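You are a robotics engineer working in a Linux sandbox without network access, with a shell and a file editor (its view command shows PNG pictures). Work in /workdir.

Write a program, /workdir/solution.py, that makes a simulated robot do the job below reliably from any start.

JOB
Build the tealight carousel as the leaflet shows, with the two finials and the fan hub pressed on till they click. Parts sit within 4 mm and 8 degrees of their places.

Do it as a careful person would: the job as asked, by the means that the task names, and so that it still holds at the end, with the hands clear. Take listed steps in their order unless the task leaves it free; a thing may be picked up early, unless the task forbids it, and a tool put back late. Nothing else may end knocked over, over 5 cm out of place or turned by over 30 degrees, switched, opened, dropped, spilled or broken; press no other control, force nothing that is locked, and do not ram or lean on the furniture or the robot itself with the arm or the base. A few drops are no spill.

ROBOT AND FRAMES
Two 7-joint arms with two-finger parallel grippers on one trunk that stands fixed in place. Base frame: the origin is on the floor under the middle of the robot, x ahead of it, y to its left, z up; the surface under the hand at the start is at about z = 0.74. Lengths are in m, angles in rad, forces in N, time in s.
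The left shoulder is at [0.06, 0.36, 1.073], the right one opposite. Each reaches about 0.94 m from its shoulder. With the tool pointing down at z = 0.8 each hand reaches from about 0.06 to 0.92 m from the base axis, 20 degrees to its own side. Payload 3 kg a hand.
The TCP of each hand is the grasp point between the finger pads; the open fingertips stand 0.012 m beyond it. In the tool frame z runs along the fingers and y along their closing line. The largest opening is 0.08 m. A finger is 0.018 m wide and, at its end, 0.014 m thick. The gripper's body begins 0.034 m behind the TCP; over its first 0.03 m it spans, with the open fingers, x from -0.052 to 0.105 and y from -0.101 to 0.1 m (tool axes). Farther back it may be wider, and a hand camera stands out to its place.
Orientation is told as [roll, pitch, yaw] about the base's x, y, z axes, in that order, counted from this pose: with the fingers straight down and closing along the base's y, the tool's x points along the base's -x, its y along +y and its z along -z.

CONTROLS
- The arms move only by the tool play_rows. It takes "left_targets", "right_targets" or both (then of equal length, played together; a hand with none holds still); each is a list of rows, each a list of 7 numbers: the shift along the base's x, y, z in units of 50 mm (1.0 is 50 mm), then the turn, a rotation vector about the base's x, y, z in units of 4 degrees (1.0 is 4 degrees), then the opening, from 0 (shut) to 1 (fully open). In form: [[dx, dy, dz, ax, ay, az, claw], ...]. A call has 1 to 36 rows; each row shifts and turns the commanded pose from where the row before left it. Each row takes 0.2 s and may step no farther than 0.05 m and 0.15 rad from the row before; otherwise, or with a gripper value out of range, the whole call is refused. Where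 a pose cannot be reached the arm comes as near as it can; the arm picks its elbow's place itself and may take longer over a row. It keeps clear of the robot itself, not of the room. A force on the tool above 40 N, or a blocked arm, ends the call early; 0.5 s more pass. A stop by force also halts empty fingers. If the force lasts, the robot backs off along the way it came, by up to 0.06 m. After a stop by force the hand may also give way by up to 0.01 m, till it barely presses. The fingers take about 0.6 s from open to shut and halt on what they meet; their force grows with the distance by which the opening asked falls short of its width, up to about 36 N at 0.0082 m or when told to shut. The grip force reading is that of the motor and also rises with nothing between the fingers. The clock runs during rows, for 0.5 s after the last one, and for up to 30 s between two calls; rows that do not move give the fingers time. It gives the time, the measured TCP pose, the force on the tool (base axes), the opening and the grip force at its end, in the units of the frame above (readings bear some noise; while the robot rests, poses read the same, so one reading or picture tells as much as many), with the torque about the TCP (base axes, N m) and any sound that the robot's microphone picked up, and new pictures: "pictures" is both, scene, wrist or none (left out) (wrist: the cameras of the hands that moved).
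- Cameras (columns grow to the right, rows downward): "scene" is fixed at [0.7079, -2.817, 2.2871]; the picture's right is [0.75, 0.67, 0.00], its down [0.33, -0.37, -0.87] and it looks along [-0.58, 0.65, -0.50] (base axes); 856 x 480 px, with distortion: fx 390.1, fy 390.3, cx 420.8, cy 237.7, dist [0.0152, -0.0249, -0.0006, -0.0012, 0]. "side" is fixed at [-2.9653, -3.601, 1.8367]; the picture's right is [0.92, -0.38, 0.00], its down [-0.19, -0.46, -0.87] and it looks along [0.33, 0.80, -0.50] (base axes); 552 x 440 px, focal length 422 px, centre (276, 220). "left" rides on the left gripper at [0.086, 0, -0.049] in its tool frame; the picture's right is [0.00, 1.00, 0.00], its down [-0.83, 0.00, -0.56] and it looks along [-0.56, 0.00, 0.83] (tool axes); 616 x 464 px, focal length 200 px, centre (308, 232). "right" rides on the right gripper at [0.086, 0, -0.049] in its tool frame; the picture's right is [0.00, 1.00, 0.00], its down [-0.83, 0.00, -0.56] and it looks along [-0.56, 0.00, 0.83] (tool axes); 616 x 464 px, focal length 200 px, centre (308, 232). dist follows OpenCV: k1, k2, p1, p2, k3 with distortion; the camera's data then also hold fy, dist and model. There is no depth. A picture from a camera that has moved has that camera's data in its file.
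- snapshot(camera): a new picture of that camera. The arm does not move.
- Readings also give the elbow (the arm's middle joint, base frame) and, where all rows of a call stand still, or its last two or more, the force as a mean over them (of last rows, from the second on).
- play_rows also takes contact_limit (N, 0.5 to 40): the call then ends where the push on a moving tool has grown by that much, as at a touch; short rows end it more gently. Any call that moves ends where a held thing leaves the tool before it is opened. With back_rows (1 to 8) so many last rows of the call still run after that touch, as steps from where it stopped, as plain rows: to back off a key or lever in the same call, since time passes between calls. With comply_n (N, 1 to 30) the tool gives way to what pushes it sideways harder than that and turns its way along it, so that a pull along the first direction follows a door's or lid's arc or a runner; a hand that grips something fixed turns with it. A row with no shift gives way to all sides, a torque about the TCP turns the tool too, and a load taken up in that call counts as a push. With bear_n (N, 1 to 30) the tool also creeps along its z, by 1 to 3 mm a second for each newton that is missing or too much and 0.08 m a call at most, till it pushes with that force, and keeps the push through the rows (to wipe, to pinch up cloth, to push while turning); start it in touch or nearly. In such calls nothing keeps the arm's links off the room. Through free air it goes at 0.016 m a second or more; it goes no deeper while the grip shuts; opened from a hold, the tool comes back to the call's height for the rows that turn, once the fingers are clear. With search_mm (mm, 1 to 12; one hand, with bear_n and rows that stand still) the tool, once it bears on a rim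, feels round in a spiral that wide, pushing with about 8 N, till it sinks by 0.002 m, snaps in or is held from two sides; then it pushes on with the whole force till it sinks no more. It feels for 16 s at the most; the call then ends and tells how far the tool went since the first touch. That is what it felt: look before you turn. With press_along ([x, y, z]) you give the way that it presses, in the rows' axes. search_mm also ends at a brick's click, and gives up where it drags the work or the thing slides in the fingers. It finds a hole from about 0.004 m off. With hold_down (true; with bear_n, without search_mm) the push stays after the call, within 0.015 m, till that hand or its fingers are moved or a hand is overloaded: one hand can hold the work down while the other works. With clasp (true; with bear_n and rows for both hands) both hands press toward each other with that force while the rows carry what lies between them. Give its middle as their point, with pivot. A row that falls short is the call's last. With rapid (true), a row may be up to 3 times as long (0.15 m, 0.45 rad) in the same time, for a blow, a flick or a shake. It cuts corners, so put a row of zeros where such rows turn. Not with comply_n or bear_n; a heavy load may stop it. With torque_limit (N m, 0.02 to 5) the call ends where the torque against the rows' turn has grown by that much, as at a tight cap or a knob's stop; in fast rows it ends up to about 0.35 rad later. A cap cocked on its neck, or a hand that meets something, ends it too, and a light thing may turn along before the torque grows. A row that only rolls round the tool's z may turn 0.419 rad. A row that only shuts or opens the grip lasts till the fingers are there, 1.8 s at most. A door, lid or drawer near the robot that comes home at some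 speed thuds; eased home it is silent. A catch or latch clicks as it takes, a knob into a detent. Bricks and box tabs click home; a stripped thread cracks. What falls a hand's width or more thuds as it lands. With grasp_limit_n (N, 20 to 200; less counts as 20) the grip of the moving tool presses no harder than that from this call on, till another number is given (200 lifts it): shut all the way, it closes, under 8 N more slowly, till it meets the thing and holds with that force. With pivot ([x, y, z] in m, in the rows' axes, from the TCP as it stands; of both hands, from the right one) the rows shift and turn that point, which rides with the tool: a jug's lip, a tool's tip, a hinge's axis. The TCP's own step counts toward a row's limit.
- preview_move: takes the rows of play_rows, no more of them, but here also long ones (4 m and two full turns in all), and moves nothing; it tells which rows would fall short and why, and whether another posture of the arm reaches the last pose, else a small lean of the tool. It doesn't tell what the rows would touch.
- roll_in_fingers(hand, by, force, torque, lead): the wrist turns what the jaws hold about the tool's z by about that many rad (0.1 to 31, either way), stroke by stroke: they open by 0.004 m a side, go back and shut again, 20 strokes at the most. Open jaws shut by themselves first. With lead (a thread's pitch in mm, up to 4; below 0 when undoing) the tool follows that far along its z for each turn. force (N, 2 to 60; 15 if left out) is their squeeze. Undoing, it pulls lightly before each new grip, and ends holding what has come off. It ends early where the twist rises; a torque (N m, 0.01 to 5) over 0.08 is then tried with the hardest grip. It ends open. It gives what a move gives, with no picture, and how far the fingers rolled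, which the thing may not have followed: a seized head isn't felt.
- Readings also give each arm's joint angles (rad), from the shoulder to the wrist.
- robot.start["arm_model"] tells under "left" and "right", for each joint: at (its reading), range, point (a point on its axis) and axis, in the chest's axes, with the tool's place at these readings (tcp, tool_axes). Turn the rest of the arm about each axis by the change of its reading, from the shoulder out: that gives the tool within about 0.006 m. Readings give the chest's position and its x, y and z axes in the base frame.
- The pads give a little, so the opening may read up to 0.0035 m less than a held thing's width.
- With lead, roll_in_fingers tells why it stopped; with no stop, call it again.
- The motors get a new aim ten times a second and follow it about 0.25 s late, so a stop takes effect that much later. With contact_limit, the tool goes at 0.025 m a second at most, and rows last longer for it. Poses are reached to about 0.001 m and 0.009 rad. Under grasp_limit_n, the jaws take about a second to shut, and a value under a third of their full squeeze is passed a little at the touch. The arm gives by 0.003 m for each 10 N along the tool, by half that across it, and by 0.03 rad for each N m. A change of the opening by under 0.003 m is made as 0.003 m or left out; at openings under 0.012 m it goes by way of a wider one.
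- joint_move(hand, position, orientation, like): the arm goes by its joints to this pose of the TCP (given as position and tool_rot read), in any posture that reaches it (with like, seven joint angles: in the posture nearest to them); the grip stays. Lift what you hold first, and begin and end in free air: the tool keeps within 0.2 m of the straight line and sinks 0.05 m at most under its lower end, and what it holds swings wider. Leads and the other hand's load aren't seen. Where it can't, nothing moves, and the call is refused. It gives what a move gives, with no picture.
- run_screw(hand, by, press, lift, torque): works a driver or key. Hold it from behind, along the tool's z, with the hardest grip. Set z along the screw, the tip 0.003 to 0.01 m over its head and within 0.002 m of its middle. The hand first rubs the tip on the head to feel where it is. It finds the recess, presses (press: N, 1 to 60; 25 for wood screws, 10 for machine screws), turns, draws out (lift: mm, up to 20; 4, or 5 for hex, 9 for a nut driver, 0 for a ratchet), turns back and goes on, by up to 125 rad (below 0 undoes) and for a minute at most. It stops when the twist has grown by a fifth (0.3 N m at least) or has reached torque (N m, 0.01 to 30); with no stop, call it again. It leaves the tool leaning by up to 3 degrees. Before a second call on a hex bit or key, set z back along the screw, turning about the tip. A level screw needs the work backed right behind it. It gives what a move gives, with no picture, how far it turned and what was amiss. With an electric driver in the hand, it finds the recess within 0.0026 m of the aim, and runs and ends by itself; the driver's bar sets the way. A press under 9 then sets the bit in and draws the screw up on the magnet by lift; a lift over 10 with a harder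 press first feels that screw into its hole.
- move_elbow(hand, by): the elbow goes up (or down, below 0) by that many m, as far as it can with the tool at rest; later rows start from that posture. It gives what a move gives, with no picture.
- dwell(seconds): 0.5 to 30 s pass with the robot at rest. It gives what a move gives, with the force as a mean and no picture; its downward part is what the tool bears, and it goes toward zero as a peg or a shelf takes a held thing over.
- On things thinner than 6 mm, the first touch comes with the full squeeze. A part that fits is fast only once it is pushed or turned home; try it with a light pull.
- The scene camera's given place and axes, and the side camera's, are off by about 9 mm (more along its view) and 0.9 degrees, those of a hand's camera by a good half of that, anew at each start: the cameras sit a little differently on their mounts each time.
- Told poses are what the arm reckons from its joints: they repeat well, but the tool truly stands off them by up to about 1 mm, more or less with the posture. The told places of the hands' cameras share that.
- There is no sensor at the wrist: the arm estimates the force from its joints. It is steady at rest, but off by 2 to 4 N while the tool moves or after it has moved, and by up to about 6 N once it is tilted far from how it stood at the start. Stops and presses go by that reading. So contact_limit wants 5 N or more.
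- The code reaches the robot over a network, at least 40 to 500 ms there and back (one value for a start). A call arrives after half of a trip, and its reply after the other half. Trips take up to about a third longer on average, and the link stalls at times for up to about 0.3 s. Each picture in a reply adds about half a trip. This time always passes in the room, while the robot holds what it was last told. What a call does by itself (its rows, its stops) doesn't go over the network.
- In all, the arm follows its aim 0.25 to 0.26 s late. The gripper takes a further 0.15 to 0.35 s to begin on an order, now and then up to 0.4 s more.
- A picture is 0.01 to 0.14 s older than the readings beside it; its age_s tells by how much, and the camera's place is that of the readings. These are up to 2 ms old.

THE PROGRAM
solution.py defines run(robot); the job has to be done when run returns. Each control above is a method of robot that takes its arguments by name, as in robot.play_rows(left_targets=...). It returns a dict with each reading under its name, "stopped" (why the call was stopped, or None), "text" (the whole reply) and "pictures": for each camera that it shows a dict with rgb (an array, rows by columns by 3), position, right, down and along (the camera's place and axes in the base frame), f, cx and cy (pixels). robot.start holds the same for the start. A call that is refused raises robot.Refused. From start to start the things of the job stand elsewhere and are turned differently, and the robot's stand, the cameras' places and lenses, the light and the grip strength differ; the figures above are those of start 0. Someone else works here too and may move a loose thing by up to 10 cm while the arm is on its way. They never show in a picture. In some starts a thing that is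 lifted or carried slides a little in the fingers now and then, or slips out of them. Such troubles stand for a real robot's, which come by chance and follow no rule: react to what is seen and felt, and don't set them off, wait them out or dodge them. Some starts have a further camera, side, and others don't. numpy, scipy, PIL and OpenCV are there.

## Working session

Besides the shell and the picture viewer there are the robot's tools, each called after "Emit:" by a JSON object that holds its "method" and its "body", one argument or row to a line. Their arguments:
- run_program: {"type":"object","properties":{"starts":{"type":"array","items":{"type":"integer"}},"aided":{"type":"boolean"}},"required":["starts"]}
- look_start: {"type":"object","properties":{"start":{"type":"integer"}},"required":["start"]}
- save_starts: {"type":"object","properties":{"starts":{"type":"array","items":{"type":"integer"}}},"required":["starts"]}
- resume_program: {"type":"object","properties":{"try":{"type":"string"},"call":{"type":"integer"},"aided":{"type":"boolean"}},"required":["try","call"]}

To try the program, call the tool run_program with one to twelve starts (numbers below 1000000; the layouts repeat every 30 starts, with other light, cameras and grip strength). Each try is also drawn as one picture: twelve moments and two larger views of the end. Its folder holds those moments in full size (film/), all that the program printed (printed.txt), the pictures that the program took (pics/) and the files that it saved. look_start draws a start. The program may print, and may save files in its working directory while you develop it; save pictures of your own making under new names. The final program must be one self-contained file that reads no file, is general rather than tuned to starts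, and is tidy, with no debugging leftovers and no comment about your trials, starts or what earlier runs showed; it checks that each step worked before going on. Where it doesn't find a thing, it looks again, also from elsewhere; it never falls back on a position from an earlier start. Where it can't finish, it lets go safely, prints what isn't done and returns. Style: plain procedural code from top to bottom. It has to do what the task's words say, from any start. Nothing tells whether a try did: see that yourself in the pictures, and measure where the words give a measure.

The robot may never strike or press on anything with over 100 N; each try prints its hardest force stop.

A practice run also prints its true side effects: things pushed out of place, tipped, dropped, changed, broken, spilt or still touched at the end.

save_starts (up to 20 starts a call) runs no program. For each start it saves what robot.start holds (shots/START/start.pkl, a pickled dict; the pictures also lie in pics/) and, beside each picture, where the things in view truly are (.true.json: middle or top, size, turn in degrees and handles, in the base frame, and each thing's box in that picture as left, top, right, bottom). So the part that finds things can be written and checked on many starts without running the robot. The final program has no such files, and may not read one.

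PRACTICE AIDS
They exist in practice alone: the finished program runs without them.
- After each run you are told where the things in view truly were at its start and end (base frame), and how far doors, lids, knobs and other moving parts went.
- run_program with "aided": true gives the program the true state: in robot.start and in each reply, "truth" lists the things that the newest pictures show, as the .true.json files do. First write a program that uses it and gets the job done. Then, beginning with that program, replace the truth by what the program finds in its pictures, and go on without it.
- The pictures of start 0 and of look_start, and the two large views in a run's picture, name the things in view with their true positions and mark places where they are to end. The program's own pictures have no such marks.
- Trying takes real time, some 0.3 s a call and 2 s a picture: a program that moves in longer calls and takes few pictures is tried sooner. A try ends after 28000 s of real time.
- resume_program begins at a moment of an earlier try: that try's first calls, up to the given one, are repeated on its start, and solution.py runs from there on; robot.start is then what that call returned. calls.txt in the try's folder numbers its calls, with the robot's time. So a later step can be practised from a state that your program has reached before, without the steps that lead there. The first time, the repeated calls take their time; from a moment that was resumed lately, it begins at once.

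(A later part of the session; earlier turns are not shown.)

Emit:
{"method": "run_program", "body": {
  "starts": [197,198,199,200,201,202,203,204,205,206,207,208]
}}

```text
start 197: the program ran to its end; ended at 1125 s after 645 calls; force stops 0; side effects: none; picture: runs/056_start197/film.png
truly, at the start (base frame, m): carousel base middle [0.561, 0.133, 0.75], turned -93.0 degrees; carousel turntable middle [0.635, -0.219, 0.817], turned -89.0 degrees; green wooden tree middle [0.517, -0.156, 0.778], turned -89.0 degrees; green wooden tree middle [0.469, -0.324, 0.768], turned 78.0 degrees; green wooden tree middle [0.519, -0.262, 0.778], turned -89.0 degrees; turned pillar middle [0.663, -0.061, 0.808], turned -89.0 degrees; turned pillar middle [0.664, -0.117, 0.808], turned -89.0 degrees; cross beam middle [0.546, 0.377, 0.772], turned 1.0 degrees; fan vane middle [0.424, 0.471, 0.775], turned 91.0 degrees; fan vane middle [0.472, 0.472, 0.775], turned 91.0 degrees; fan vane middle [0.52, 0.473, 0.775], turned 91.0 degrees; fan vane middle [0.568, 0.473, 0.775], turned 91.0 degrees; fan vane middle [0.616, 0.474, 0.775], turned 91.0 degrees; fan vane middle [0.664, 0.475, 0.775], turned 91.0 degrees; cream tealight middle [0.414, 0.379, 0.766], turned 164.0 degrees; cream tealight middle [0.417, 0.278, 0.759], turned -42.0 degrees
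truly, at the end (base frame, m): carousel base middle [0.561, 0.133, 0.75], turned -93.0 degrees; carousel turntable middle [0.562, 0.133, 0.819], turned -95.0 degrees; green wooden tree middle [0.579, 0.158, 0.794], turned 118.0 degrees; green wooden tree middle [0.531, 0.136, 0.794], turned 134.0 degrees; green wooden tree middle [0.575, 0.105, 0.794], turned 175.0 degrees; turned pillar middle [0.557, 0.053, 0.81], turned -77.0 degrees; turned pillar middle [0.565, 0.213, 0.81], turned -77.0 degrees; cross beam middle [0.562, 0.133, 0.861], turned -93.0 degrees; fan vane middle [0.618, 0.096, 0.908], turned -33.0 degrees; fan vane middle [0.506, 0.169, 0.909], turned 147.0 degrees; fan vane middle [0.622, 0.163, 0.908], turned 27.0 degrees; fan vane middle [0.566, 0.2, 0.909], turned 87.0 degrees; fan vane middle [0.503, 0.102, 0.909], turned -153.0 degrees; fan vane middle [0.559, 0.066, 0.909], turned -93.0 degrees; cream tealight middle [0.507, 0.183, 0.761], turned 147.0 degrees; cream tealight middle [0.615, 0.082, 0.761], turned -52.0 degrees
The carousel is built.

start 198: the program ran to its end; ended at 1335 s after 755 calls; force stops 0; side effects: none; picture: runs/056_start198/film.png
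truly, at the start (base frame, m): carousel base middle [0.627, 0.165, 0.75], turned -88.0 degrees; carousel turntable middle [0.67, -0.165, 0.817], turned -90.0 degrees; green wooden tree middle [0.67, -0.271, 0.768], turned 151.0 degrees; green wooden tree middle [0.553, -0.153, 0.778], turned -90.0 degrees; green wooden tree middle [0.528, -0.253, 0.768], turned 103.0 degrees; turned pillar middle [0.7, -0.007, 0.808], turned -90.0 degrees; turned pillar middle [0.7, -0.063, 0.808], turned -90.0 degrees; cross beam middle [0.589, 0.387, 0.772], turned 2.0 degrees; fan vane middle [0.466, 0.478, 0.775], turned 92.0 degrees; fan vane middle [0.514, 0.48, 0.775], turned 92.0 degrees; fan vane middle [0.562, 0.482, 0.775], turned 92.0 degrees; fan vane middle [0.61, 0.483, 0.775], turned 92.0 degrees; fan vane middle [0.658, 0.485, 0.775], turned 92.0 degrees; fan vane middle [0.706, 0.487, 0.775], turned 92.0 degrees; cream tealight middle [0.466, 0.275, 0.759], turned -1.0 degrees; cream tealight middle [0.544, 0.311, 0.766], turned -135.0 degrees
truly, at the end (base frame, m): carousel base middle [0.628, 0.164, 0.75], turned -88.0 degrees; carousel turntable middle [0.628, 0.164, 0.819], turned -91.0 degrees; green wooden tree middle [0.643, 0.137, 0.794], turned -2.0 degrees; green wooden tree middle [0.597, 0.166, 0.794], turned 163.0 degrees; turned pillar middle [0.63, 0.084, 0.81], turned -73.0 degrees; turned pillar middle [0.625, 0.244, 0.81], turned -73.0 degrees; cross beam middle [0.628, 0.164, 0.861], turned -88.0 degrees; fan vane middle [0.57, 0.131, 0.909], turned -151.0 degrees; fan vane middle [0.628, 0.097, 0.909], turned -91.0 degrees; fan vane middle [0.571, 0.198, 0.909], turned 149.0 degrees; fan vane middle [0.629, 0.231, 0.909], turned 89.0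 degrees; fan vane middle [0.687, 0.197, 0.909], turned 29.0 degrees; fan vane middle [0.686, 0.13, 0.908], turned -31.0 degrees; cream tealight middle [0.684, 0.214, 0.761], turned -147.0 degrees; cream tealight middle [0.573, 0.114, 0.761], turned -28.0 degrees; cream tealight middle [0.686, 0.12, 0.761], turned -79.0 degrees
The carousel is built.

start 199: the program ran to its end; ended at 1188 s after 645 calls; force stops 0; side effects: none; picture: runs/056_start199/film.png
truly, at the start (base frame, m): carousel base middle [0.535, 0.104, 0.75], turned -88.0 degrees; carousel turntable middle [0.57, -0.215, 0.817], turned -90.0 degrees; green wooden tree middle [0.453, -0.15, 0.778], turned -90.0 degrees; green wooden tree middle [0.591, -0.314, 0.768], turned -1.0 degrees; green wooden tree middle [0.392, -0.311, 0.768], turned 103.0 degrees; turned pillar middle [0.6, -0.057, 0.808], turned -90.0 degrees; turned pillar middle [0.6, -0.113, 0.808], turned -90.0 degrees; cross beam middle [0.488, 0.333, 0.772], turned 0.0 degrees; fan vane middle [0.368, 0.429, 0.775], turned 90.0 degrees; fan vane middle [0.416, 0.429, 0.775], turned 90.0 degrees; fan vane middle [0.464, 0.429, 0.775], turned 90.0 degrees; fan vane middle [0.512, 0.429, 0.775], turned 90.0 degrees; fan vane middle [0.56, 0.429, 0.775], turned 90.0 degrees; fan vane middle [0.608, 0.429, 0.775], turned 90.0 degrees; cream tealight middle [0.339, 0.331, 0.766], turned 126.0 degrees; cream tealight middle [0.453, 0.272, 0.766], turned -90.0 degrees
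truly, at the end (base frame, m): carousel base middle [0.536, 0.104, 0.75], turned -88.0 degrees; carousel turntable middle [0.536, 0.104, 0.819], turned -90.0 degrees; green wooden tree middle [0.551, 0.077, 0.794], turned -45.0 degrees; green wooden tree middle [0.552, 0.13, 0.794], turned 28.0 degrees; green wooden tree middle [0.505, 0.104, 0.794], turned 179.0 degrees; turned pillar middle [0.539, 0.024, 0.81], turned -88.0 degrees; turned pillar middle [0.533, 0.184, 0.81], turned -42.0 degrees; cross beam middle [0.537, 0.103, 0.861], turned -88.0 degrees; fan vane middle [0.537, 0.036, 0.909], turned -89.0 degrees; fan vane middle [0.594, 0.07, 0.908], turned -30.0 degrees; fan vane middle [0.594, 0.137, 0.909], turned 31.0 degrees; fan vane middle [0.479, 0.069, 0.909], turned -149.0 degrees; fan vane middle [0.478, 0.136, 0.909], turned 150.0 degrees; fan vane middle [0.536, 0.17, 0.909], turned 91.0 degrees; cream tealight middle [0.482, 0.053, 0.761], turned 82.0 degrees; cream tealight middle [0.592, 0.153, 0.761], turned -88.0 degrees
The carousel is built.

start 200: the program ran to its end; ended at 1114 s after 649 calls; force stops 0; side effects: none; picture: runs/056_start200/film.png
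truly, at the start (base frame, m): carousel base middle [0.524, -0.021, 0.75], turned -95.0 degrees; carousel turntable middle [0.62, -0.365, 0.817], turned -90.0 degrees; green wooden tree middle [0.503, -0.3, 0.778], turned -90.0 degrees; green wooden tree middle [0.503, -0.353, 0.778], turned -90.0 degrees; green wooden tree middle [0.424, -0.46, 0.768], turned -85.0 degrees; turned pillar middle [0.65, -0.207, 0.808], turned -90.0 degrees; turned pillar middle [0.65, -0.263, 0.808], turned -90.0 degrees; cross beam middle [0.529, 0.217, 0.772], turned -8.0 degrees; fan vane middle [0.423, 0.328, 0.775], turned 82.0 degrees; fan vane middle [0.471, 0.322, 0.775], turned 82.0 degrees; fan vane middle [0.518, 0.315, 0.775], turned 82.0 degrees; fan vane middle [0.566, 0.308, 0.775], turned 82.0 degrees; fan vane middle [0.613, 0.302, 0.775], turned 82.0 degrees; fan vane middle [0.661, 0.295, 0.775], turned 82.0 degrees; cream tealight middle [0.39, 0.135, 0.758], turned 102.0 degrees; cream tealight middle [0.485, 0.161, 0.766], turned -98.0 degrees
truly, at the end (base frame, m): carousel base middle [0.527, -0.02, 0.75], turned -98.0 degrees; carousel turntable middle [0.527, -0.02, 0.819], turned -96.0 degrees; green wooden tree middle [0.54, -0.049, 0.794], turned 173.0 degrees; green wooden tree middle [0.496, -0.017, 0.794], turned 55.0 degrees; green wooden tree middle [0.545, 0.005, 0.794], turned -61.0 degrees; turned pillar middle [0.516, -0.1, 0.81], turned -69.0 degrees; turned pillar middle [0.538, 0.059, 0.81], turned -41.0 degrees; cross beam middle [0.527, -0.02, 0.861], turned -98.0 degrees; fan vane middle [0.518, -0.087, 0.909], turned -98.0 degrees; fan vane middle [0.536, 0.046, 0.909], turned 82.0 degrees; fan vane middle [0.465, -0.046, 0.909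], turned -158.0 degrees; fan vane middle [0.474, 0.02, 0.909], turned 142.0 degrees; fan vane middle [0.589, 0.005, 0.909], turned 22.0 degrees; fan vane middle [0.58, -0.061, 0.909], turned -38.0 degrees; cream tealight middle [0.577, -0.076, 0.761], turned 93.0 degrees; cream tealight middle [0.464, -0.06, 0.761], turned -118.0 degrees
The carousel is built.

start 201: the program ran to its end; ended at 1090 s after 679 calls; force stops 0; side effects: none; picture: runs/056_start201/film.png
truly, at the start (base frame, m): carousel base middle [0.479, 0.101, 0.75], turned -92.0 degrees; carousel turntable middle [0.57, -0.215, 0.817], turned -90.0 degrees; green wooden tree middle [0.453, -0.15, 0.778], turned -90.0 degrees; green wooden tree middle [0.453, -0.203, 0.778], turned -90.0 degrees; green wooden tree middle [0.381, -0.304, 0.768], turned 63.0 degrees; turned pillar middle [0.6, -0.057, 0.808], turned -90.0 degrees; turned pillar middle [0.6, -0.113, 0.808], turned -90.0 degrees; cross beam middle [0.488, 0.333, 0.772], turned 0.0 degrees; fan vane middle [0.368, 0.429, 0.775], turned 90.0 degrees; fan vane middle [0.416, 0.429, 0.775], turned 90.0 degrees; fan vane middle [0.464, 0.429, 0.775], turned 90.0 degrees; fan vane middle [0.512, 0.429, 0.775], turned 90.0 degrees; fan vane middle [0.56, 0.429, 0.775], turned 90.0 degrees; fan vane middle [0.608, 0.429, 0.775], turned 90.0 degrees; cream tealight middle [0.378, 0.247, 0.766], turned -104.0 degrees; cream tealight middle [0.453, 0.272, 0.766], turned -90.0 degrees
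truly, at the end (base frame, m): carousel base middle [0.48, 0.099, 0.75], turned -94.0 degrees; carousel turntable middle [0.481, 0.099, 0.819], turned -96.0 degrees; green wooden tree middle [0.493, 0.07, 0.794], turned -41.0 degrees; green wooden tree middle [0.45, 0.102, 0.794], turned 118.0 degrees; turned pillar middle [0.485, 0.179, 0.81], turned -49.0 degrees; turned pillar middle [0.475, 0.019, 0.81], turned -69.0 degrees; cross beam middle [0.481, 0.099, 0.861], turned -93.0 degrees; fan vane middle [0.536, 0.06, 0.908], turned -35.0 degrees; fan vane middle [0.475, 0.032, 0.909], turned -95.0 degrees; fan vane middle [0.542, 0.126, 0.908], turned 25.0 degrees; fan vane middle [0.487, 0.165, 0.909], turned 85.0 degrees; fan vane middle [0.426, 0.137, 0.909], turned 145.0 degrees; fan vane middle [0.42, 0.071, 0.909], turned -155.0 degrees; cream tealight middle [0.42, 0.056, 0.761], turned -129.0 degrees; cream tealight middle [0.427, 0.149, 0.761], turned -109.0 degrees; cream tealight middle [0.54, 0.142, 0.761], turned -94.0 degrees
The carousel is built.

start 202: the program ran to its end; ended at 1125 s after 683 calls; force stops 0; side effects: none; picture: runs/056_start202/film.png
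truly, at the start (base frame, m): carousel base middle [0.595, 0.171, 0.75], turned -88.0 degrees; carousel turntable middle [0.67, -0.165, 0.817], turned -90.0 degrees; green wooden tree middle [0.579, -0.28, 0.768], turned -139.0 degrees; green wooden tree middle [0.553, -0.153, 0.778], turned -90.0 degrees; green wooden tree middle [0.531, -0.276, 0.768], turned -162.0 degrees; turned pillar middle [0.7, -0.007, 0.808], turned -90.0 degrees; turned pillar middle [0.7, -0.063, 0.808], turned -90.0 degrees; cross beam middle [0.585, 0.408, 0.772], turned -7.0 degrees; fan vane middle [0.478, 0.519, 0.775], turned 83.0 degrees; fan vane middle [0.525, 0.512, 0.775], turned 83.0 degrees; fan vane middle [0.573, 0.506, 0.775], turned 83.0 degrees; fan vane middle [0.621, 0.5, 0.775], turned 83.0 degrees; fan vane middle [0.668, 0.494, 0.775], turned 83.0 degrees; fan vane middle [0.716, 0.488, 0.775], turned 83.0 degrees; cream tealight middle [0.473, 0.361, 0.766], turned -97.0 degrees; cream tealight middle [0.542, 0.352, 0.766], turned -97.0 degrees
truly, at the end (base frame, m): carousel base middle [0.596, 0.171, 0.75], turned -88.0 degrees; carousel turntable middle [0.595, 0.171, 0.819], turned -91.0 degrees; green wooden tree middle [0.611, 0.144, 0.794], turned 129.0 degrees; green wooden tree middle [0.565, 0.172, 0.794], turned -131.0 degrees; turned pillar middle [0.593, 0.251, 0.81], turned -74.0 degrees; turned pillar middle [0.598, 0.091, 0.81], turned -72.0 degrees; cross beam middle [0.596, 0.171, 0.861], turned -88.0 degrees; fan vane middle [0.598, 0.104, 0.909], turned -87.0 degrees; fan vane middle [0.655, 0.14, 0.909], turned -27.0 degrees; fan vane middle [0.592, 0.238, 0.909], turned 93.0 degrees; fan vane middle [0.536, 0.202, 0.909], turned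 153.0 degrees; fan vane middle [0.652, 0.207, 0.909], turned 33.0 degrees; fan vane middle [0.539, 0.135, 0.909], turned -147.0 degrees; cream tealight middle [0.537, 0.216, 0.761], turned -112.0 degrees; cream tealight middle [0.54, 0.121, 0.761], turned -126.0 degrees; cream tealight middle [0.652, 0.22, 0.761], turned -111.0 degrees
The carousel is built.

start 203: the program ran to its end; ended at 1613 s after 873 calls; force stops 0; side effects: none; picture: runs/056_start203/film.png
truly, at the start (base frame, m): carousel base middle [0.617, 0.114, 0.75], turned -93.0 degrees; carousel turntable middle [0.679, -0.203, 0.817], turned -88.0 degrees; green wooden tree middle [0.559, -0.143, 0.778], turned -88.0 degrees; green wooden tree middle [0.561, -0.196, 0.778], turned -88.0 degrees; green wooden tree middle [0.585, -0.322, 0.768], turned -95.0 degrees; turned pillar middle [0.703, -0.044, 0.808], turned -88.0 degrees; turned pillar middle [0.705, -0.1, 0.808], turned -88.0 degrees; cross beam middle [0.592, 0.355, 0.772], turned -1.0 degrees; fan vane middle [0.474, 0.453, 0.775], turned 89.0 degrees; fan vane middle [0.522, 0.452, 0.775], turned 89.0 degrees; fan vane middle [0.57, 0.451, 0.775], turned 89.0 degrees; fan vane middle [0.618, 0.45, 0.775], turned 89.0 degrees; fan vane middle [0.666, 0.45, 0.775], turned 89.0 degrees; fan vane middle [0.714, 0.449, 0.775], turned 89.0 degrees; cream tealight middle [0.443, 0.34, 0.766], turned -37.0 degrees; cream tealight middle [0.549, 0.247, 0.759], turned -2.0 degrees
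truly, at the end (base frame, m): carousel base middle [0.619, 0.113, 0.75], turned -94.0 degrees; carousel turntable middle [0.618, 0.114, 0.819], turned -96.0 degrees; green wooden tree middle [0.637, 0.139, 0.794], turned 119.0 degrees; green wooden tree middle [0.631, 0.085, 0.794], turned -4.0 degrees; green wooden tree middle [0.588, 0.117, 0.794], turned 9.0 degrees; turned pillar middle [0.613, 0.033, 0.81], turned -77.0 degrees; turned pillar middle [0.624, 0.193, 0.81], turned -76.0 degrees; cross beam middle [0.619, 0.113, 0.861], turned -94.0 degrees; fan vane middle [0.614, 0.047, 0.909], turned -93.0 degrees; fan vane middle [0.558, 0.084, 0.908], turned -153.0 degrees; fan vane middle [0.677, 0.144, 0.909], turned 27.0 degrees; fan vane middle [0.622, 0.181, 0.909], turned 87.0 degrees; fan vane middle [0.592, 0.342, 0.764], turned 39.0 degrees; fan vane middle [0.562, 0.151, 0.908], turned 147.0 degrees; cream tealight middle [0.559, 0.069, 0.761], turned -69.0 degrees; cream tealight middle [0.565, 0.164, 0.761], turned -35.0 degrees
Not done: vane

start 204: the program ran to its end; ended at 1335 s after 676 calls; force stops 0; side effects: none; picture: runs/056_start204/film.png
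truly, at the start (base frame, m): carousel base middle [0.515, 0.174, 0.75], turned -85.0 degrees; carousel turntable middle [0.637, -0.157, 0.817], turned -85.0 degrees; green wooden tree middle [0.514, -0.103, 0.778], turned -85.0 degrees; green wooden tree middle [0.519, -0.156, 0.778], turned -85.0 degrees; green wooden tree middle [0.524, -0.208, 0.778], turned -85.0 degrees; turned pillar middle [0.652, 0.003, 0.808], turned -85.0 degrees; turned pillar middle [0.657, -0.052, 0.808], turned -85.0 degrees; cross beam middle [0.54, 0.397, 0.772], turned -3.0 degrees; fan vane middle [0.425, 0.5, 0.775], turned 87.0 degrees; fan vane middle [0.473, 0.497, 0.775], turned 87.0 degrees; fan vane middle [0.521, 0.494, 0.775], turned 87.0 degrees; fan vane middle [0.569, 0.492, 0.775], turned 87.0 degrees; fan vane middle [0.617, 0.489, 0.775], turned 87.0 degrees; fan vane middle [0.665, 0.487, 0.775], turned 87.0 degrees; cream tealight middle [0.366, 0.335, 0.759], turned 85.0 degrees; cream tealight middle [0.501, 0.338, 0.766], turned -93.0 degrees
truly, at the end (base frame, m): carousel base middle [0.516, 0.173, 0.75], turned -85.0 degrees; carousel turntable middle [0.516, 0.173, 0.819], turned -88.0 degrees; green wooden tree middle [0.53, 0.2, 0.794], turned 80.0 degrees; green wooden tree middle [0.485, 0.172, 0.794], turned 10.0 degrees; green wooden tree middle [0.532, 0.147, 0.794], turned -9.0 degrees; turned pillar middle [0.508, 0.253, 0.81], turned -63.0 degrees; turned pillar middle [0.523, 0.094, 0.81], turned -64.0 degrees; cross beam middle [0.516, 0.173, 0.861], turned -85.0 degrees; fan vane middle [0.576, 0.142, 0.908], turned -28.0 degrees; fan vane middle [0.519, 0.106, 0.908], turned -88.0 degrees; fan vane middle [0.457, 0.204, 0.909], turned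 152.0 degrees; fan vane middle [0.514, 0.24, 0.909], turned 92.0 degrees; fan vane middle [0.573, 0.209, 0.909], turned 32.0 degrees; fan vane middle [0.46, 0.137, 0.909], turned -148.0 degrees; cream tealight middle [0.464, 0.12, 0.761], turned 34.0 degrees; cream tealight middle [0.454, 0.215, 0.761], turned -118.0 degrees
The carousel is built.

start 205: the program ran to its end; ended at 1176 s after 730 calls; force stops 0; side effects: none; picture: runs/056_start205/film.png
truly, at the start (base frame, m): carousel base middle [0.504, 0.103, 0.75], turned -83.0 degrees; carousel turntable middle [0.57, -0.215, 0.817], turned -90.0 degrees; green wooden tree middle [0.453, -0.15, 0.778], turned -90.0 degrees; green wooden tree middle [0.4, -0.318, 0.768], turned 96.0 degrees; green wooden tree middle [0.493, -0.328, 0.768], turned 62.0 degrees; turned pillar middle [0.6, -0.057, 0.808], turned -90.0 degrees; turned pillar middle [0.6, -0.113, 0.808], turned -90.0 degrees; cross beam middle [0.498, 0.349, 0.772], turned 6.0 degrees; fan vane middle [0.37, 0.433, 0.775], turned 96.0 degrees; fan vane middle [0.417, 0.438, 0.775], turned 96.0 degrees; fan vane middle [0.465, 0.442, 0.775], turned 96.0 degrees; fan vane middle [0.513, 0.447, 0.775], turned 96.0 degrees; fan vane middle [0.561, 0.452, 0.775], turned 96.0 degrees; fan vane middle [0.608, 0.456, 0.775], turned 96.0 degrees; cream tealight middle [0.342, 0.301, 0.758], turned -78.0 degrees; cream tealight middle [0.425, 0.275, 0.766], turned 12.0 degrees
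truly, at the end (base frame, m): carousel base middle [0.505, 0.103, 0.75], turned -83.0 degrees; carousel turntable middle [0.505, 0.103, 0.819], turned -84.0 degrees; green wooden tree middle [0.517, 0.132, 0.794], turned -66.0 degrees; green wooden tree middle [0.474, 0.1, 0.794], turned -156.0 degrees; green wooden tree middle [0.523, 0.078, 0.794], turned -10.0 degrees; turned pillar middle [0.495, 0.183, 0.81], turned -83.0 degrees; turned pillar middle [0.515, 0.024, 0.81], turned -83.0 degrees; cross beam middle [0.505, 0.103, 0.861], turned -83.0 degrees; fan vane middle [0.516, 0.037, 0.908], turned -81.0 degrees; fan vane middle [0.568, 0.079, 0.908], turned -21.0 degrees; fan vane middle [0.494, 0.169, 0.909], turned 99.0 degrees; fan vane middle [0.443, 0.126, 0.909], turned 159.0 degrees; fan vane middle [0.557, 0.145, 0.909], turned 39.0 degrees; fan vane middle [0.454, 0.06, 0.909], turned -141.0 degrees; cream tealight middle [0.443, 0.144, 0.761], turned -119.0 degrees; cream tealight middle [0.556, 0.157, 0.761], turned 4.0 degrees
The carousel is built.

start 206: the program ran to its end; ended at 1110 s after 675 calls; force stops 0; side effects: none; picture: runs/056_start206/film.png
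truly, at the start (base frame, m): carousel base middle [0.538, 0.12, 0.75], turned -94.0 degrees; carousel turntable middle [0.62, -0.215, 0.817], turned -90.0 degrees; green wooden tree middle [0.503, -0.15, 0.778], turned -90.0 degrees; green wooden tree middle [0.465, -0.328, 0.768], turned -10.0 degrees; green wooden tree middle [0.62, -0.321, 0.768], turned -153.0 degrees; turned pillar middle [0.65, -0.057, 0.808], turned -90.0 degrees; turned pillar middle [0.65, -0.113, 0.808], turned -90.0 degrees; cross beam middle [0.541, 0.343, 0.772], turned -2.0 degrees; fan vane middle [0.424, 0.442, 0.775], turned 88.0 degrees; fan vane middle [0.472, 0.441, 0.775], turned 88.0 degrees; fan vane middle [0.52, 0.439, 0.775], turned 88.0 degrees; fan vane middle [0.568, 0.438, 0.775], turned 88.0 degrees; fan vane middle [0.616, 0.437, 0.775], turned 88.0 degrees; fan vane middle [0.664, 0.435, 0.775], turned 88.0 degrees; cream tealight middle [0.369, 0.287, 0.759], turned -95.0 degrees; cream tealight middle [0.504, 0.283, 0.766], turned -92.0 degrees
truly, at the end (base frame, m): carousel base middle [0.539, 0.12, 0.75], turned -94.0 degrees; carousel turntable middle [0.539, 0.119, 0.819], turned -97.0 degrees; green wooden tree middle [0.508, 0.124, 0.794], turned 90.0 degrees; green wooden tree middle [0.551, 0.091, 0.794], turned 124.0 degrees; turned pillar middle [0.533, 0.04, 0.81], turned -80.0 degrees; turned pillar middle [0.545, 0.2, 0.81], turned -48.0 degrees; cross beam middle [0.539, 0.119, 0.861], turned -94.0 degrees; fan vane middle [0.595, 0.081, 0.908], turned -35.0 degrees; fan vane middle [0.479, 0.09, 0.909], turned -155.0 degrees; fan vane middle [0.485, 0.157, 0.909], turned 145.0 degrees; fan vane middle [0.546, 0.185, 0.909], turned 85.0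 degrees; fan vane middle [0.6, 0.147, 0.908], turned 25.0 degrees; fan vane middle [0.534, 0.052, 0.908], turned -95.0 degrees; cream tealight middle [0.599, 0.163, 0.761], turned -96.0 degrees; cream tealight middle [0.592, 0.067, 0.761], turned -112.0 degrees; cream tealight middle [0.479, 0.076, 0.761], turned 66.0 degrees
The carousel is built.

start 207: the program ran to its end; ended at 1239 s after 707 calls; force stops 0; side effects: none; picture: runs/056_start207/film.png
truly, at the start (base frame, m): carousel base middle [0.618, 0.11, 0.75], turned -90.0 degrees; carousel turntable middle [0.669, -0.204, 0.817], turned -86.0 degrees; green wooden tree middle [0.547, -0.148, 0.778], turned -86.0 degrees; green wooden tree middle [0.576, -0.323, 0.768], turned 84.0 degrees; green wooden tree middle [0.504, -0.326, 0.768], turned -114.0 degrees; turned pillar middle [0.687, -0.044, 0.808], turned -86.0 degrees; turned pillar middle [0.691, -0.1, 0.808], turned -86.0 degrees; cross beam middle [0.588, 0.333, 0.772], turned 0.0 degrees; fan vane middle [0.468, 0.429, 0.775], turned 90.0 degrees; fan vane middle [0.516, 0.429, 0.775], turned 90.0 degrees; fan vane middle [0.564, 0.429, 0.775], turned 90.0 degrees; fan vane middle [0.612, 0.429, 0.775], turned 90.0 degrees; fan vane middle [0.66, 0.429, 0.775], turned 90.0 degrees; fan vane middle [0.708, 0.429, 0.775], turned 90.0 degrees; cream tealight middle [0.44, 0.227, 0.759], turned 178.0 degrees; cream tealight middle [0.549, 0.224, 0.759], turned 180.0 degrees
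truly, at the end (base frame, m): carousel base middle [0.617, 0.108, 0.75], turned -92.0 degrees; carousel turntable middle [0.618, 0.108, 0.819], turned -93.0 degrees; green wooden tree middle [0.635, 0.134, 0.794], turned 123.0 degrees; green wooden tree middle [0.631, 0.08, 0.794], turned 8.0 degrees; green wooden tree middle [0.587, 0.109, 0.794], turned -14.0 degrees; turned pillar middle [0.615, 0.028, 0.81], turned -87.0 degrees; turned pillar middle [0.62, 0.188, 0.81], turned -71.0 degrees; cross beam middle [0.618, 0.108, 0.861], turned -92.0 degrees; fan vane middle [0.617, 0.041, 0.909], turned -91.0 degrees; fan vane middle [0.675, 0.073, 0.908], turned -31.0 degrees; fan vane middle [0.677, 0.14, 0.909], turned 29.0 degrees; fan vane middle [0.619, 0.174, 0.909], turned 89.0 degrees; fan vane middle [0.561, 0.142, 0.909], turned 149.0 degrees; fan vane middle [0.56, 0.075, 0.909], turned -151.0 degrees; cream tealight middle [0.673, 0.058, 0.761], turned 140.0 degrees; cream tealight middle [0.563, 0.157, 0.761], turned 133.0 degrees
The carousel is built.

start 208: the program ran to its end; ended at 1225 s after 682 calls; force stops 0; side effects: none; picture: runs/056_start208/film.png
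truly, at the start (base frame, m): carousel base middle [0.542, 0.15, 0.75], turned -95.0 degrees; carousel turntable middle [0.57, -0.165, 0.817], turned -90.0 degrees; green wooden tree middle [0.516, -0.274, 0.768], turned 97.0 degrees; green wooden tree middle [0.419, -0.269, 0.768], turned 139.0 degrees; green wooden tree middle [0.556, -0.279, 0.768], turned 87.0 degrees; turned pillar middle [0.6, -0.007, 0.808], turned -90.0 degrees; turned pillar middle [0.6, -0.063, 0.808], turned -90.0 degrees; cross beam middle [0.491, 0.4, 0.772], turned 5.0 degrees; fan vane middle [0.364, 0.485, 0.775], turned 95.0 degrees; fan vane middle [0.412, 0.489, 0.775], turned 95.0 degrees; fan vane middle [0.46, 0.493, 0.775], turned 95.0 degrees; fan vane middle [0.507, 0.497, 0.775], turned 95.0 degrees; fan vane middle [0.555, 0.501, 0.775], turned 95.0 degrees; fan vane middle [0.603, 0.505, 0.775], turned 95.0 degrees; cream tealight middle [0.389, 0.294, 0.759], turned 178.0 degrees; cream tealight middle [0.462, 0.336, 0.766], turned -85.0 degrees
truly, at the end (base frame, m): carousel base middle [0.544, 0.15, 0.75], turned -95.0 degrees; carousel turntable middle [0.544, 0.15, 0.819], turned -96.0 degrees; green wooden tree middle [0.557, 0.122, 0.794], turned -119.0 degrees; green wooden tree middle [0.513, 0.153, 0.794], turned -121.0 degrees; green wooden tree middle [0.562, 0.175, 0.794], turned 94.0 degrees; turned pillar middle [0.537, 0.07, 0.81], turned -81.0 degrees; turned pillar middle [0.55, 0.23, 0.81], turned -78.0 degrees; cross beam middle [0.544, 0.15, 0.861], turned -95.0 degrees; fan vane middle [0.54, 0.082, 0.908], turned -94.0 degrees; fan vane middle [0.6, 0.112, 0.908], turned -34.0 degrees; fan vane middle [0.485, 0.12, 0.909], turned -154.0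 degrees; fan vane middle [0.489, 0.186, 0.909], turned 146.0 degrees; fan vane middle [0.549, 0.216, 0.909], turned 86.0 degrees; fan vane middle [0.605, 0.178, 0.909], turned 26.0 degrees; cream tealight middle [0.605, 0.193, 0.761], turned -143.0 degrees; cream tealight middle [0.484, 0.107, 0.761], turned -118.0 degrees
The carousel is built.
```

```bash
cd /workdir; ls runs/056_start203 runs/056_start203/film; ls runs/056_start203/pics | wc -l; grep -v " ok$" runs/056_start203/calls.txt | head -20; head -3 runs/056_start203/calls.txt; ls runs/056_start198/pics | tail -4; cat rv.py | head -40
```

```text
runs/056_start203:
calls.txt
film
film.png
pics
printed.txt
solution.py

runs/056_start203/film:
00_0s.png
01_48s.png
02_83s.png
03_168s.png
04_263s.png
05_366s.png
06_571s.png
07_746s.png
08_924s.png
09_1144s.png
10_1352s.png
11_1613s.png
408
1 1.0 s play_rows
2 2.1 s play_rows
3 2.6 s preview_move
4 5.4 s play_rows
5 5.6 s preview_move
6 8.6 s play_rows
7 9.6 s play_rows
8 9.8 s preview_move
9 13.8 s play_rows
10 14.8 s play_rows
11 15.0 s preview_move
12 19.0 s play_rows
13 20.1 s play_rows
14 20.2 s preview_move
15 24.3 s play_rows
16 25.3 s play_rows
17 25.5 s preview_move
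18 29.7 s play_rows
19 30.8 s play_rows
20 30.9 s preview_move
1 1.0 s play_rows
2 2.1 s play_rows
3 2.6 s preview_move
802_left.json
802_left.png
807_left.json
807_left.png
#!/usr/bin/env python3
# rv.py RUN [kind[:tag] | a-b] [size] [cols]: overlays of the fits
from dev import *
def load(run):
    st=pickle.load(open(f'runs/{run}/state.pkl','rb')); log=pickle.load(open(f'runs/{run}/log.pkl','rb'))
    rs=[r for r in log if r['pictures']]
    for h in HANDS:
        files=sorted(glob.glob(f'runs/{run}/pics/*_{h}.png'),key=lambda f:int(f.split('/')[-1].split('_')[0]))
        mine=[r for r in rs if h in r['pictures']]
        for r,f in zip(mine,files[len(files)-len(mine):]): r['pictures'][h]['file']=f
    return st,rs
def view_of(rs,k,arms):
    r=rs[k]; h=list(r['pictures'])[0]; p=r['pictures'][h]
    p['rgb']=cv2.imread(p['file'])[:,:,::-1].copy()
    v=make_view(r,p,h,arms[h]['mount'],arms[h]['white']); v['index']=k
    return v
def setup(sh,rs):
    import copy
    th,arms=copy.deepcopy(sh['state']); STATE['things']=th; ARMS.update(arms); STATE['table']=known('base')[0]['pose'][2,3]-.02
    return [view_of(rs,k,arms) for k in sh['views']],(th[sh['thing'][0]] if sh['thing'] else None)
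if __name__=='__main__':
    run=sys.argv[1]; sel=sys.argv[2]; size=int(sys.argv[3]) if len(sys.argv)>3 else 400; cols=int(sys.argv[4]) if len(sys.argv)>4 else 4
    st,rs=load(run); ims=[]
    for i,sh in enumerate(st['shots']):
        if sel[0].isdigit():
            a,b=map(int,sel.split('-'))
            if not a<=sh['call']<=b: continue
        elif sh['kind']!=sel.split(':')[0] or (':' in sel and sh['tag']!=sel.split(':')[1]): continue
        views,thing=setup(sh,rs)
        if sh['tag']=='locate': views=unhidden(views,thing)
        for v in views:
            try: im=draw(v,[(PARTS[sh['kind']],sh['pose'])],size,15)
            except Exception as e: continue
            cv2.putText(im,f"{i} #{sh['call']} {sh['tag']} v{v['index']} {sh['good']:.2f}",(3,14),0,0.5,(0,255,0),1); ims.append(im)
    mont(ims[:24],'v/r.png',cols)
```

```bash
cd /workdir && sed -n 520,760p runs/056_start203/calls.txt | grep -v preview | awk '{printf "%s:%s:%s ",$1,$2,substr($4,1,1); for(i=5;i<=NF;i++) printf "%s ",$i} END{print ""}' | fold -w 200; ls runs/056_start203/pics/*.png | sed 's/.*\///' | sort -n | tail -110 | tr '\n' ' '; cat mont.py
```

```text
520:912.7:p 521:914.4:p 523:919.5:p 524:920.5:p 526:922.5:p 527:923.5:p 529:925.6:p 530:926.6:p 531:927.8:p 532:932.0:p 533:935.0:p 534:936.9:p 535:938.7:p 539:943.8:p 540:944.8:p 542:947.0:p 543:948.
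1:p 545:949.9:p 546:951.7:p 547:953.1:p 548:954.8:p 550:958.7:p 551:959.7:p 553:961.8:p 554:962.8:p 556:964.8:p 557:965.8:p 558:967.0:p 559:971.2:p 560:974.2:p 561:976.3:p 562:978.1:p 566:982.6:p 567:
983.6:p 569:986.0:p 570:987.1:p 572:989.0:p 573:991.0:p 574:993.0:p 575:994.6:p 577:999.2:p 578:1000.2:p 580:1002.3:p 581:1003.3:p 583:1005.4:p 584:1006.4:p 585:1007.6:p 586:1011.8:p 587:1014.8:p 588:
1017.9:p 589:1020.1:p 590:1022.0:p 594:1026.2:p 595:1027.2:p 597:1029.6:p 598:1030.6:p 600:1032.5:p 601:1034.3:p 602:1035.9:p 603:1037.5:p 605:1042.9:p 606:1043.9:p 608:1046.6:p 609:1047.6:p 611:1049.
9:p 612:1050.9:p 614:1053.2:p 615:1054.2:p 616:1055.5:p 617:1059.7:p 618:1061.5:p 619:1063.4:p 620:1064.4:p 624:1068.8:p 625:1069.8:p 627:1072.1:p 628:1073.1:p 630:1075.0:p 631:1076.8:p 632:1078.2:p 6
33:1079.8:p 635:1084.6:p 636:1085.7:p 638:1088.3:p 639:1089.3:p 641:1091.5:p 642:1092.5:p 644:1094.8:p 645:1095.8:p 646:1097.1:p 647:1101.3:p 648:1103.1:p 649:1104.9:p 650:1105.9:p 654:1110.8:p 655:11
11.8:p 657:1114.1:p 658:1115.1:p 660:1117.0:p 661:1118.8:p 662:1120.2:p 663:1121.8:p 665:1125.6:p 666:1127.0:p 667:1128.8:p 669:1133.6:p 670:1134.7:p 672:1138.7:p 673:1139.8:p 675:1144.3:p 676:1145.3:
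p 678:1149.6:p 679:1150.6:p 683:1159.2:p 684:1160.2:p 686:1162.6:p 687:1163.6:p 689:1165.5:p 690:1167.5:p 691:1168.9:p 692:1170.5:p 694:1176.0:p 695:1177.0:p 697:1179.7:p 698:1180.7:p 700:1182.9:p 701
:1183.9:p 703:1186.1:p 704:1187.2:p 705:1188.4:p 706:1192.6:p 707:1194.5:p 708:1196.3:p 709:1197.3:p 713:1202.3:p 714:1203.3:p 716:1205.9:p 717:1206.9:p 719:1208.8:p 720:1210.6:p 721:1212.0:p 722:1213
.6:p 724:1220.1:p 725:1221.1:p 727:1223.8:p 728:1224.8:p 730:1227.0:p 731:1228.1:p 733:1230.3:p 734:1231.3:p 735:1232.5:p 736:1236.7:p 737:1238.6:p 738:1240.4:p 739:1241.5:p 743:1247.0:p 744:1248.0:p 
746:1250.2:p 747:1251.2:p 749:1253.1:p 750:1255.1:p 751:1256.5:p 752:1258.2:p 754:1266.3:p 755:1267.5:p 757:1270.2:p 758:1271.2:p 760:1273.5:p 
438_left.png 445_right.png 448_right.png 456_right.png 459_right.png 463_right.png 468_right.png 475_left.png 478_left.png 487_left.png 490_left.png 493_left.png 498_left.png 503_left.png 506_left.png 519_left.png 522_left.png 525_left.png 528_left.png 533_left.png 536_left.png 544_left.png 547_left.png 551_left.png 554_left.png 560_left.png 565_left.png 568_left.png 576_left.png 579_left.png 583_left.png 593_left.png 596_left.png 604_left.png 607_left.png 610_left.png 621_left.png 624_left.png 632_left.png 635_left.png 638_left.png 650_left.png 653_left.png 661_left.png 664_left.png 667_left.png 670_left.png 675_left.png 680_left.png 683_left.png 692_left.png 695_left.png 698_left.png 701_left.png 706_left.png 711_left.png 714_left.png 726_left.png 729_left.png 733_left.png 736_left.png 741_left.png 744_left.png 752_left.png 755_left.png 758_left.png 761_left.png 766_left.png 771_left.png 775_left.png 783_left.png 786_left.png 789_left.png 792_left.png 797_left.png 802_left.png 805_left.png 813_left.png 817_left.png 820_left.png 823_left.png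 828_left.png 831_left.png 834_left.png 837_left.png 840_left.png 844_left.png 847_left.png 856_left.png 859_left.png 862_left.png 865_left.png 869_left.png 872_left.png 875_left.png 878_left.png 881_left.png 884_left.png 887_left.png 890_left.png 900_left.png 903_left.png 906_left.png 909_left.png 912_left.png 915_left.png 925_left.png 928_left.png 931_left.png 934_left.png import sys,cv2,numpy as np
def mont(files,out,cols=2,scale=1.0,crop=None):
    ims=[]
    for f in files:
        im=cv2.imread(f) if isinstance(f,str) else f
        if crop: im=im[crop[1]:crop[3],crop[0]:crop[2]]
        im=cv2.resize(im,None,fx=scale,fy=scale,interpolation=cv2.INTER_CUBIC)
        ims.append(im)
    h=max(i.shape[0] for i in ims);w=max(i.shape[1] for i in ims)
    rows=(len(ims)+cols-1)//cols
    M=np.zeros((rows*h,cols*w,3),np.uint8)
    for k,i in enumerate(ims):
        M[k//cols*h:k//cols*h+i.shape[0],k%cols*w:k%cols*w+i.shape[1]]=i
    cv2.imwrite(out,M)
```

View /workdir/runs/056_start198/film.png

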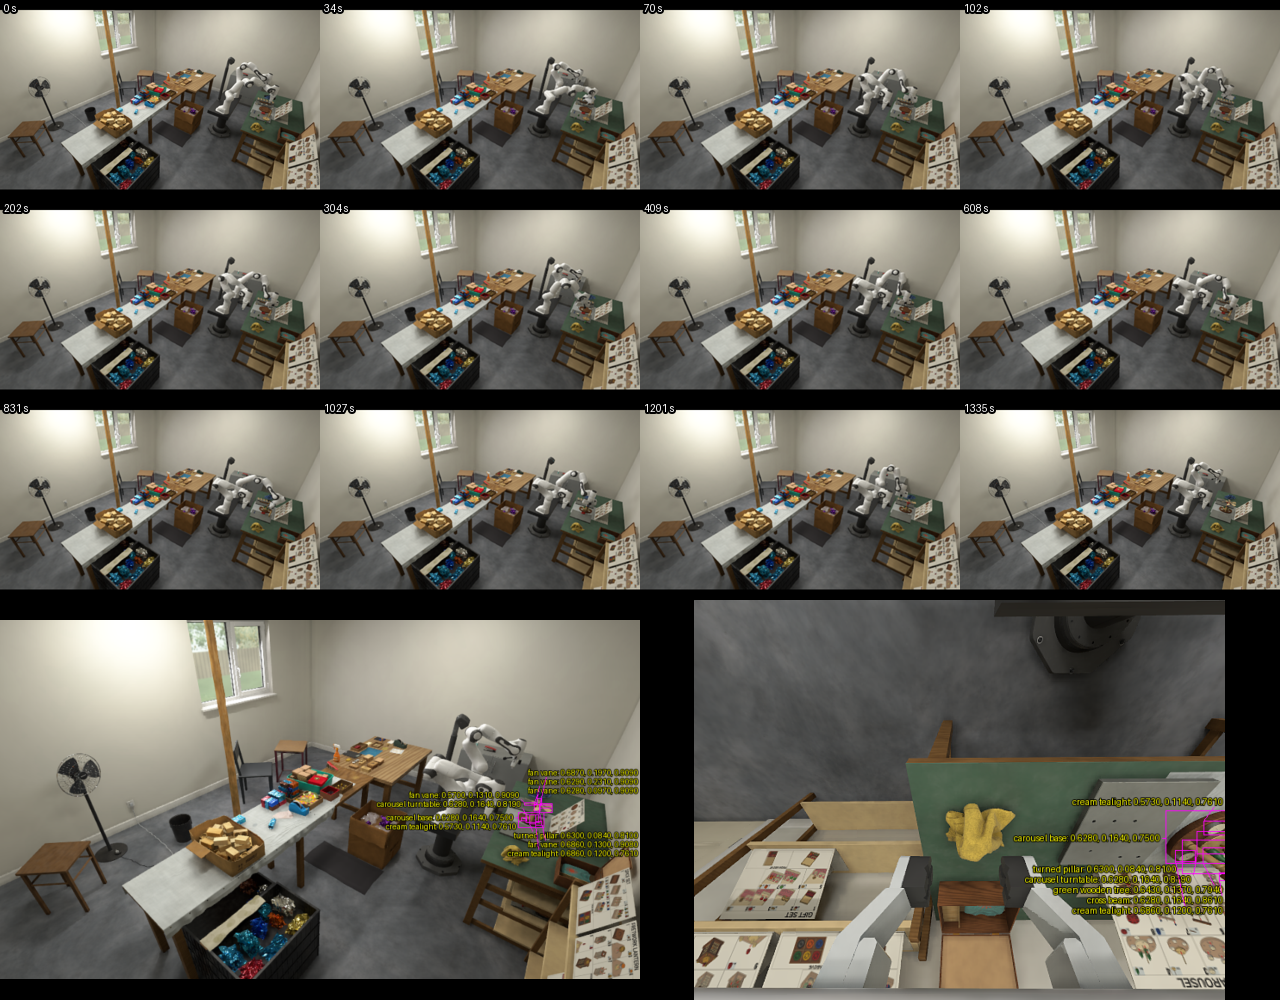

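```bash
cd /workdir && cmp solution.py v/solution_056.py && wc -l solution.py && ls runs | tail -15 && ls runs/056_start198 && ls runs/056_start198/pics | tail -20 && cat mont.py
```

```text
1697 solution.py
055_start194
055_start195
055_start196
056_start197
056_start198
056_start199
056_start200
056_start201
056_start202
056_start203
056_start204
056_start205
056_start206
056_start207
056_start208
calls.txt
film
film.png
pics
printed.txt
solution.py
768_left.json
768_left.png
771_left.json
771_left.png
776_left.json
776_left.png
782_left.json
782_left.png
785_left.json
785_left.png
793_left.json
793_left.png
796_left.json
796_left.png
799_left.json
799_left.png
802_left.json
802_left.png
807_left.json
807_left.png
import sys,cv2,numpy as np
def mont(files,out,cols=2,scale=1.0,crop=None):
    ims=[]
    for f in files:
        im=cv2.imread(f) if isinstance(f,str) else f
        if crop: im=im[crop[1]:crop[3],crop[0]:crop[2]]
        im=cv2.resize(im,None,fx=scale,fy=scale,interpolation=cv2.INTER_CUBIC)
        ims.append(im)
    h=max(i.shape[0] for i in ims);w=max(i.shape[1] for i in ims)
    rows=(len(ims)+cols-1)//cols
    M=np.zeros((rows*h,cols*w,3),np.uint8)
    for k,i in enumerate(ims):
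        M[k//cols*h:k//cols*h+i.shape[0],k%cols*w:k%cols*w+i.shape[1]]=i
    cv2.imwrite(out,M)
```

```bash
cd /workdir && cat runs/056_start203/printed.txt | tail -30; sed -n 655,700p runs/056_start203/calls.txt | cut -c1-220
```

```text
Not done: vane
655 1111.8 s play_rows
656 1112.1 s preview_move
657 1114.1 s play_rows
658 1115.1 s play_rows
659 1115.4 s preview_move
660 1117.0 s play_rows
661 1118.8 s play_rows
662 1120.2 s play_rows
663 1121.8 s play_rows
664 1122.0 s preview_move
665 1125.6 s play_rows
666 1127.0 s play_rows
667 1128.8 s play_rows
668 1129.0 s preview_move
669 1133.6 s play_rows
670 1134.7 s play_rows
671 1134.9 s preview_move
672 1138.7 s play_rows
673 1139.8 s play_rows
674 1140.0 s preview_move
675 1144.3 s play_rows
676 1145.3 s play_rows
677 1145.5 s preview_move
678 1149.6 s play_rows
679 1150.6 s play_rows
680 1151.5 s preview_move
681 1151.7 s preview_move
682 1151.9 s preview_move
683 1159.2 s play_rows
684 1160.2 s play_rows
685 1160.4 s preview_move
686 1162.6 s play_rows
687 1163.6 s play_rows
688 1163.8 s preview_move
689 1165.5 s play_rows
690 1167.5 s play_rows
691 1168.9 s play_rows
692 1170.5 s play_rows
693 1170.8 s preview_move
694 1176.0 s play_rows
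695 1177.0 s play_rows
696 1177.2 s preview_move
697 1179.7 s play_rows
698 1180.7 s play_rows
699 1180.9 s preview_move
700 1182.9 s play_rows
```

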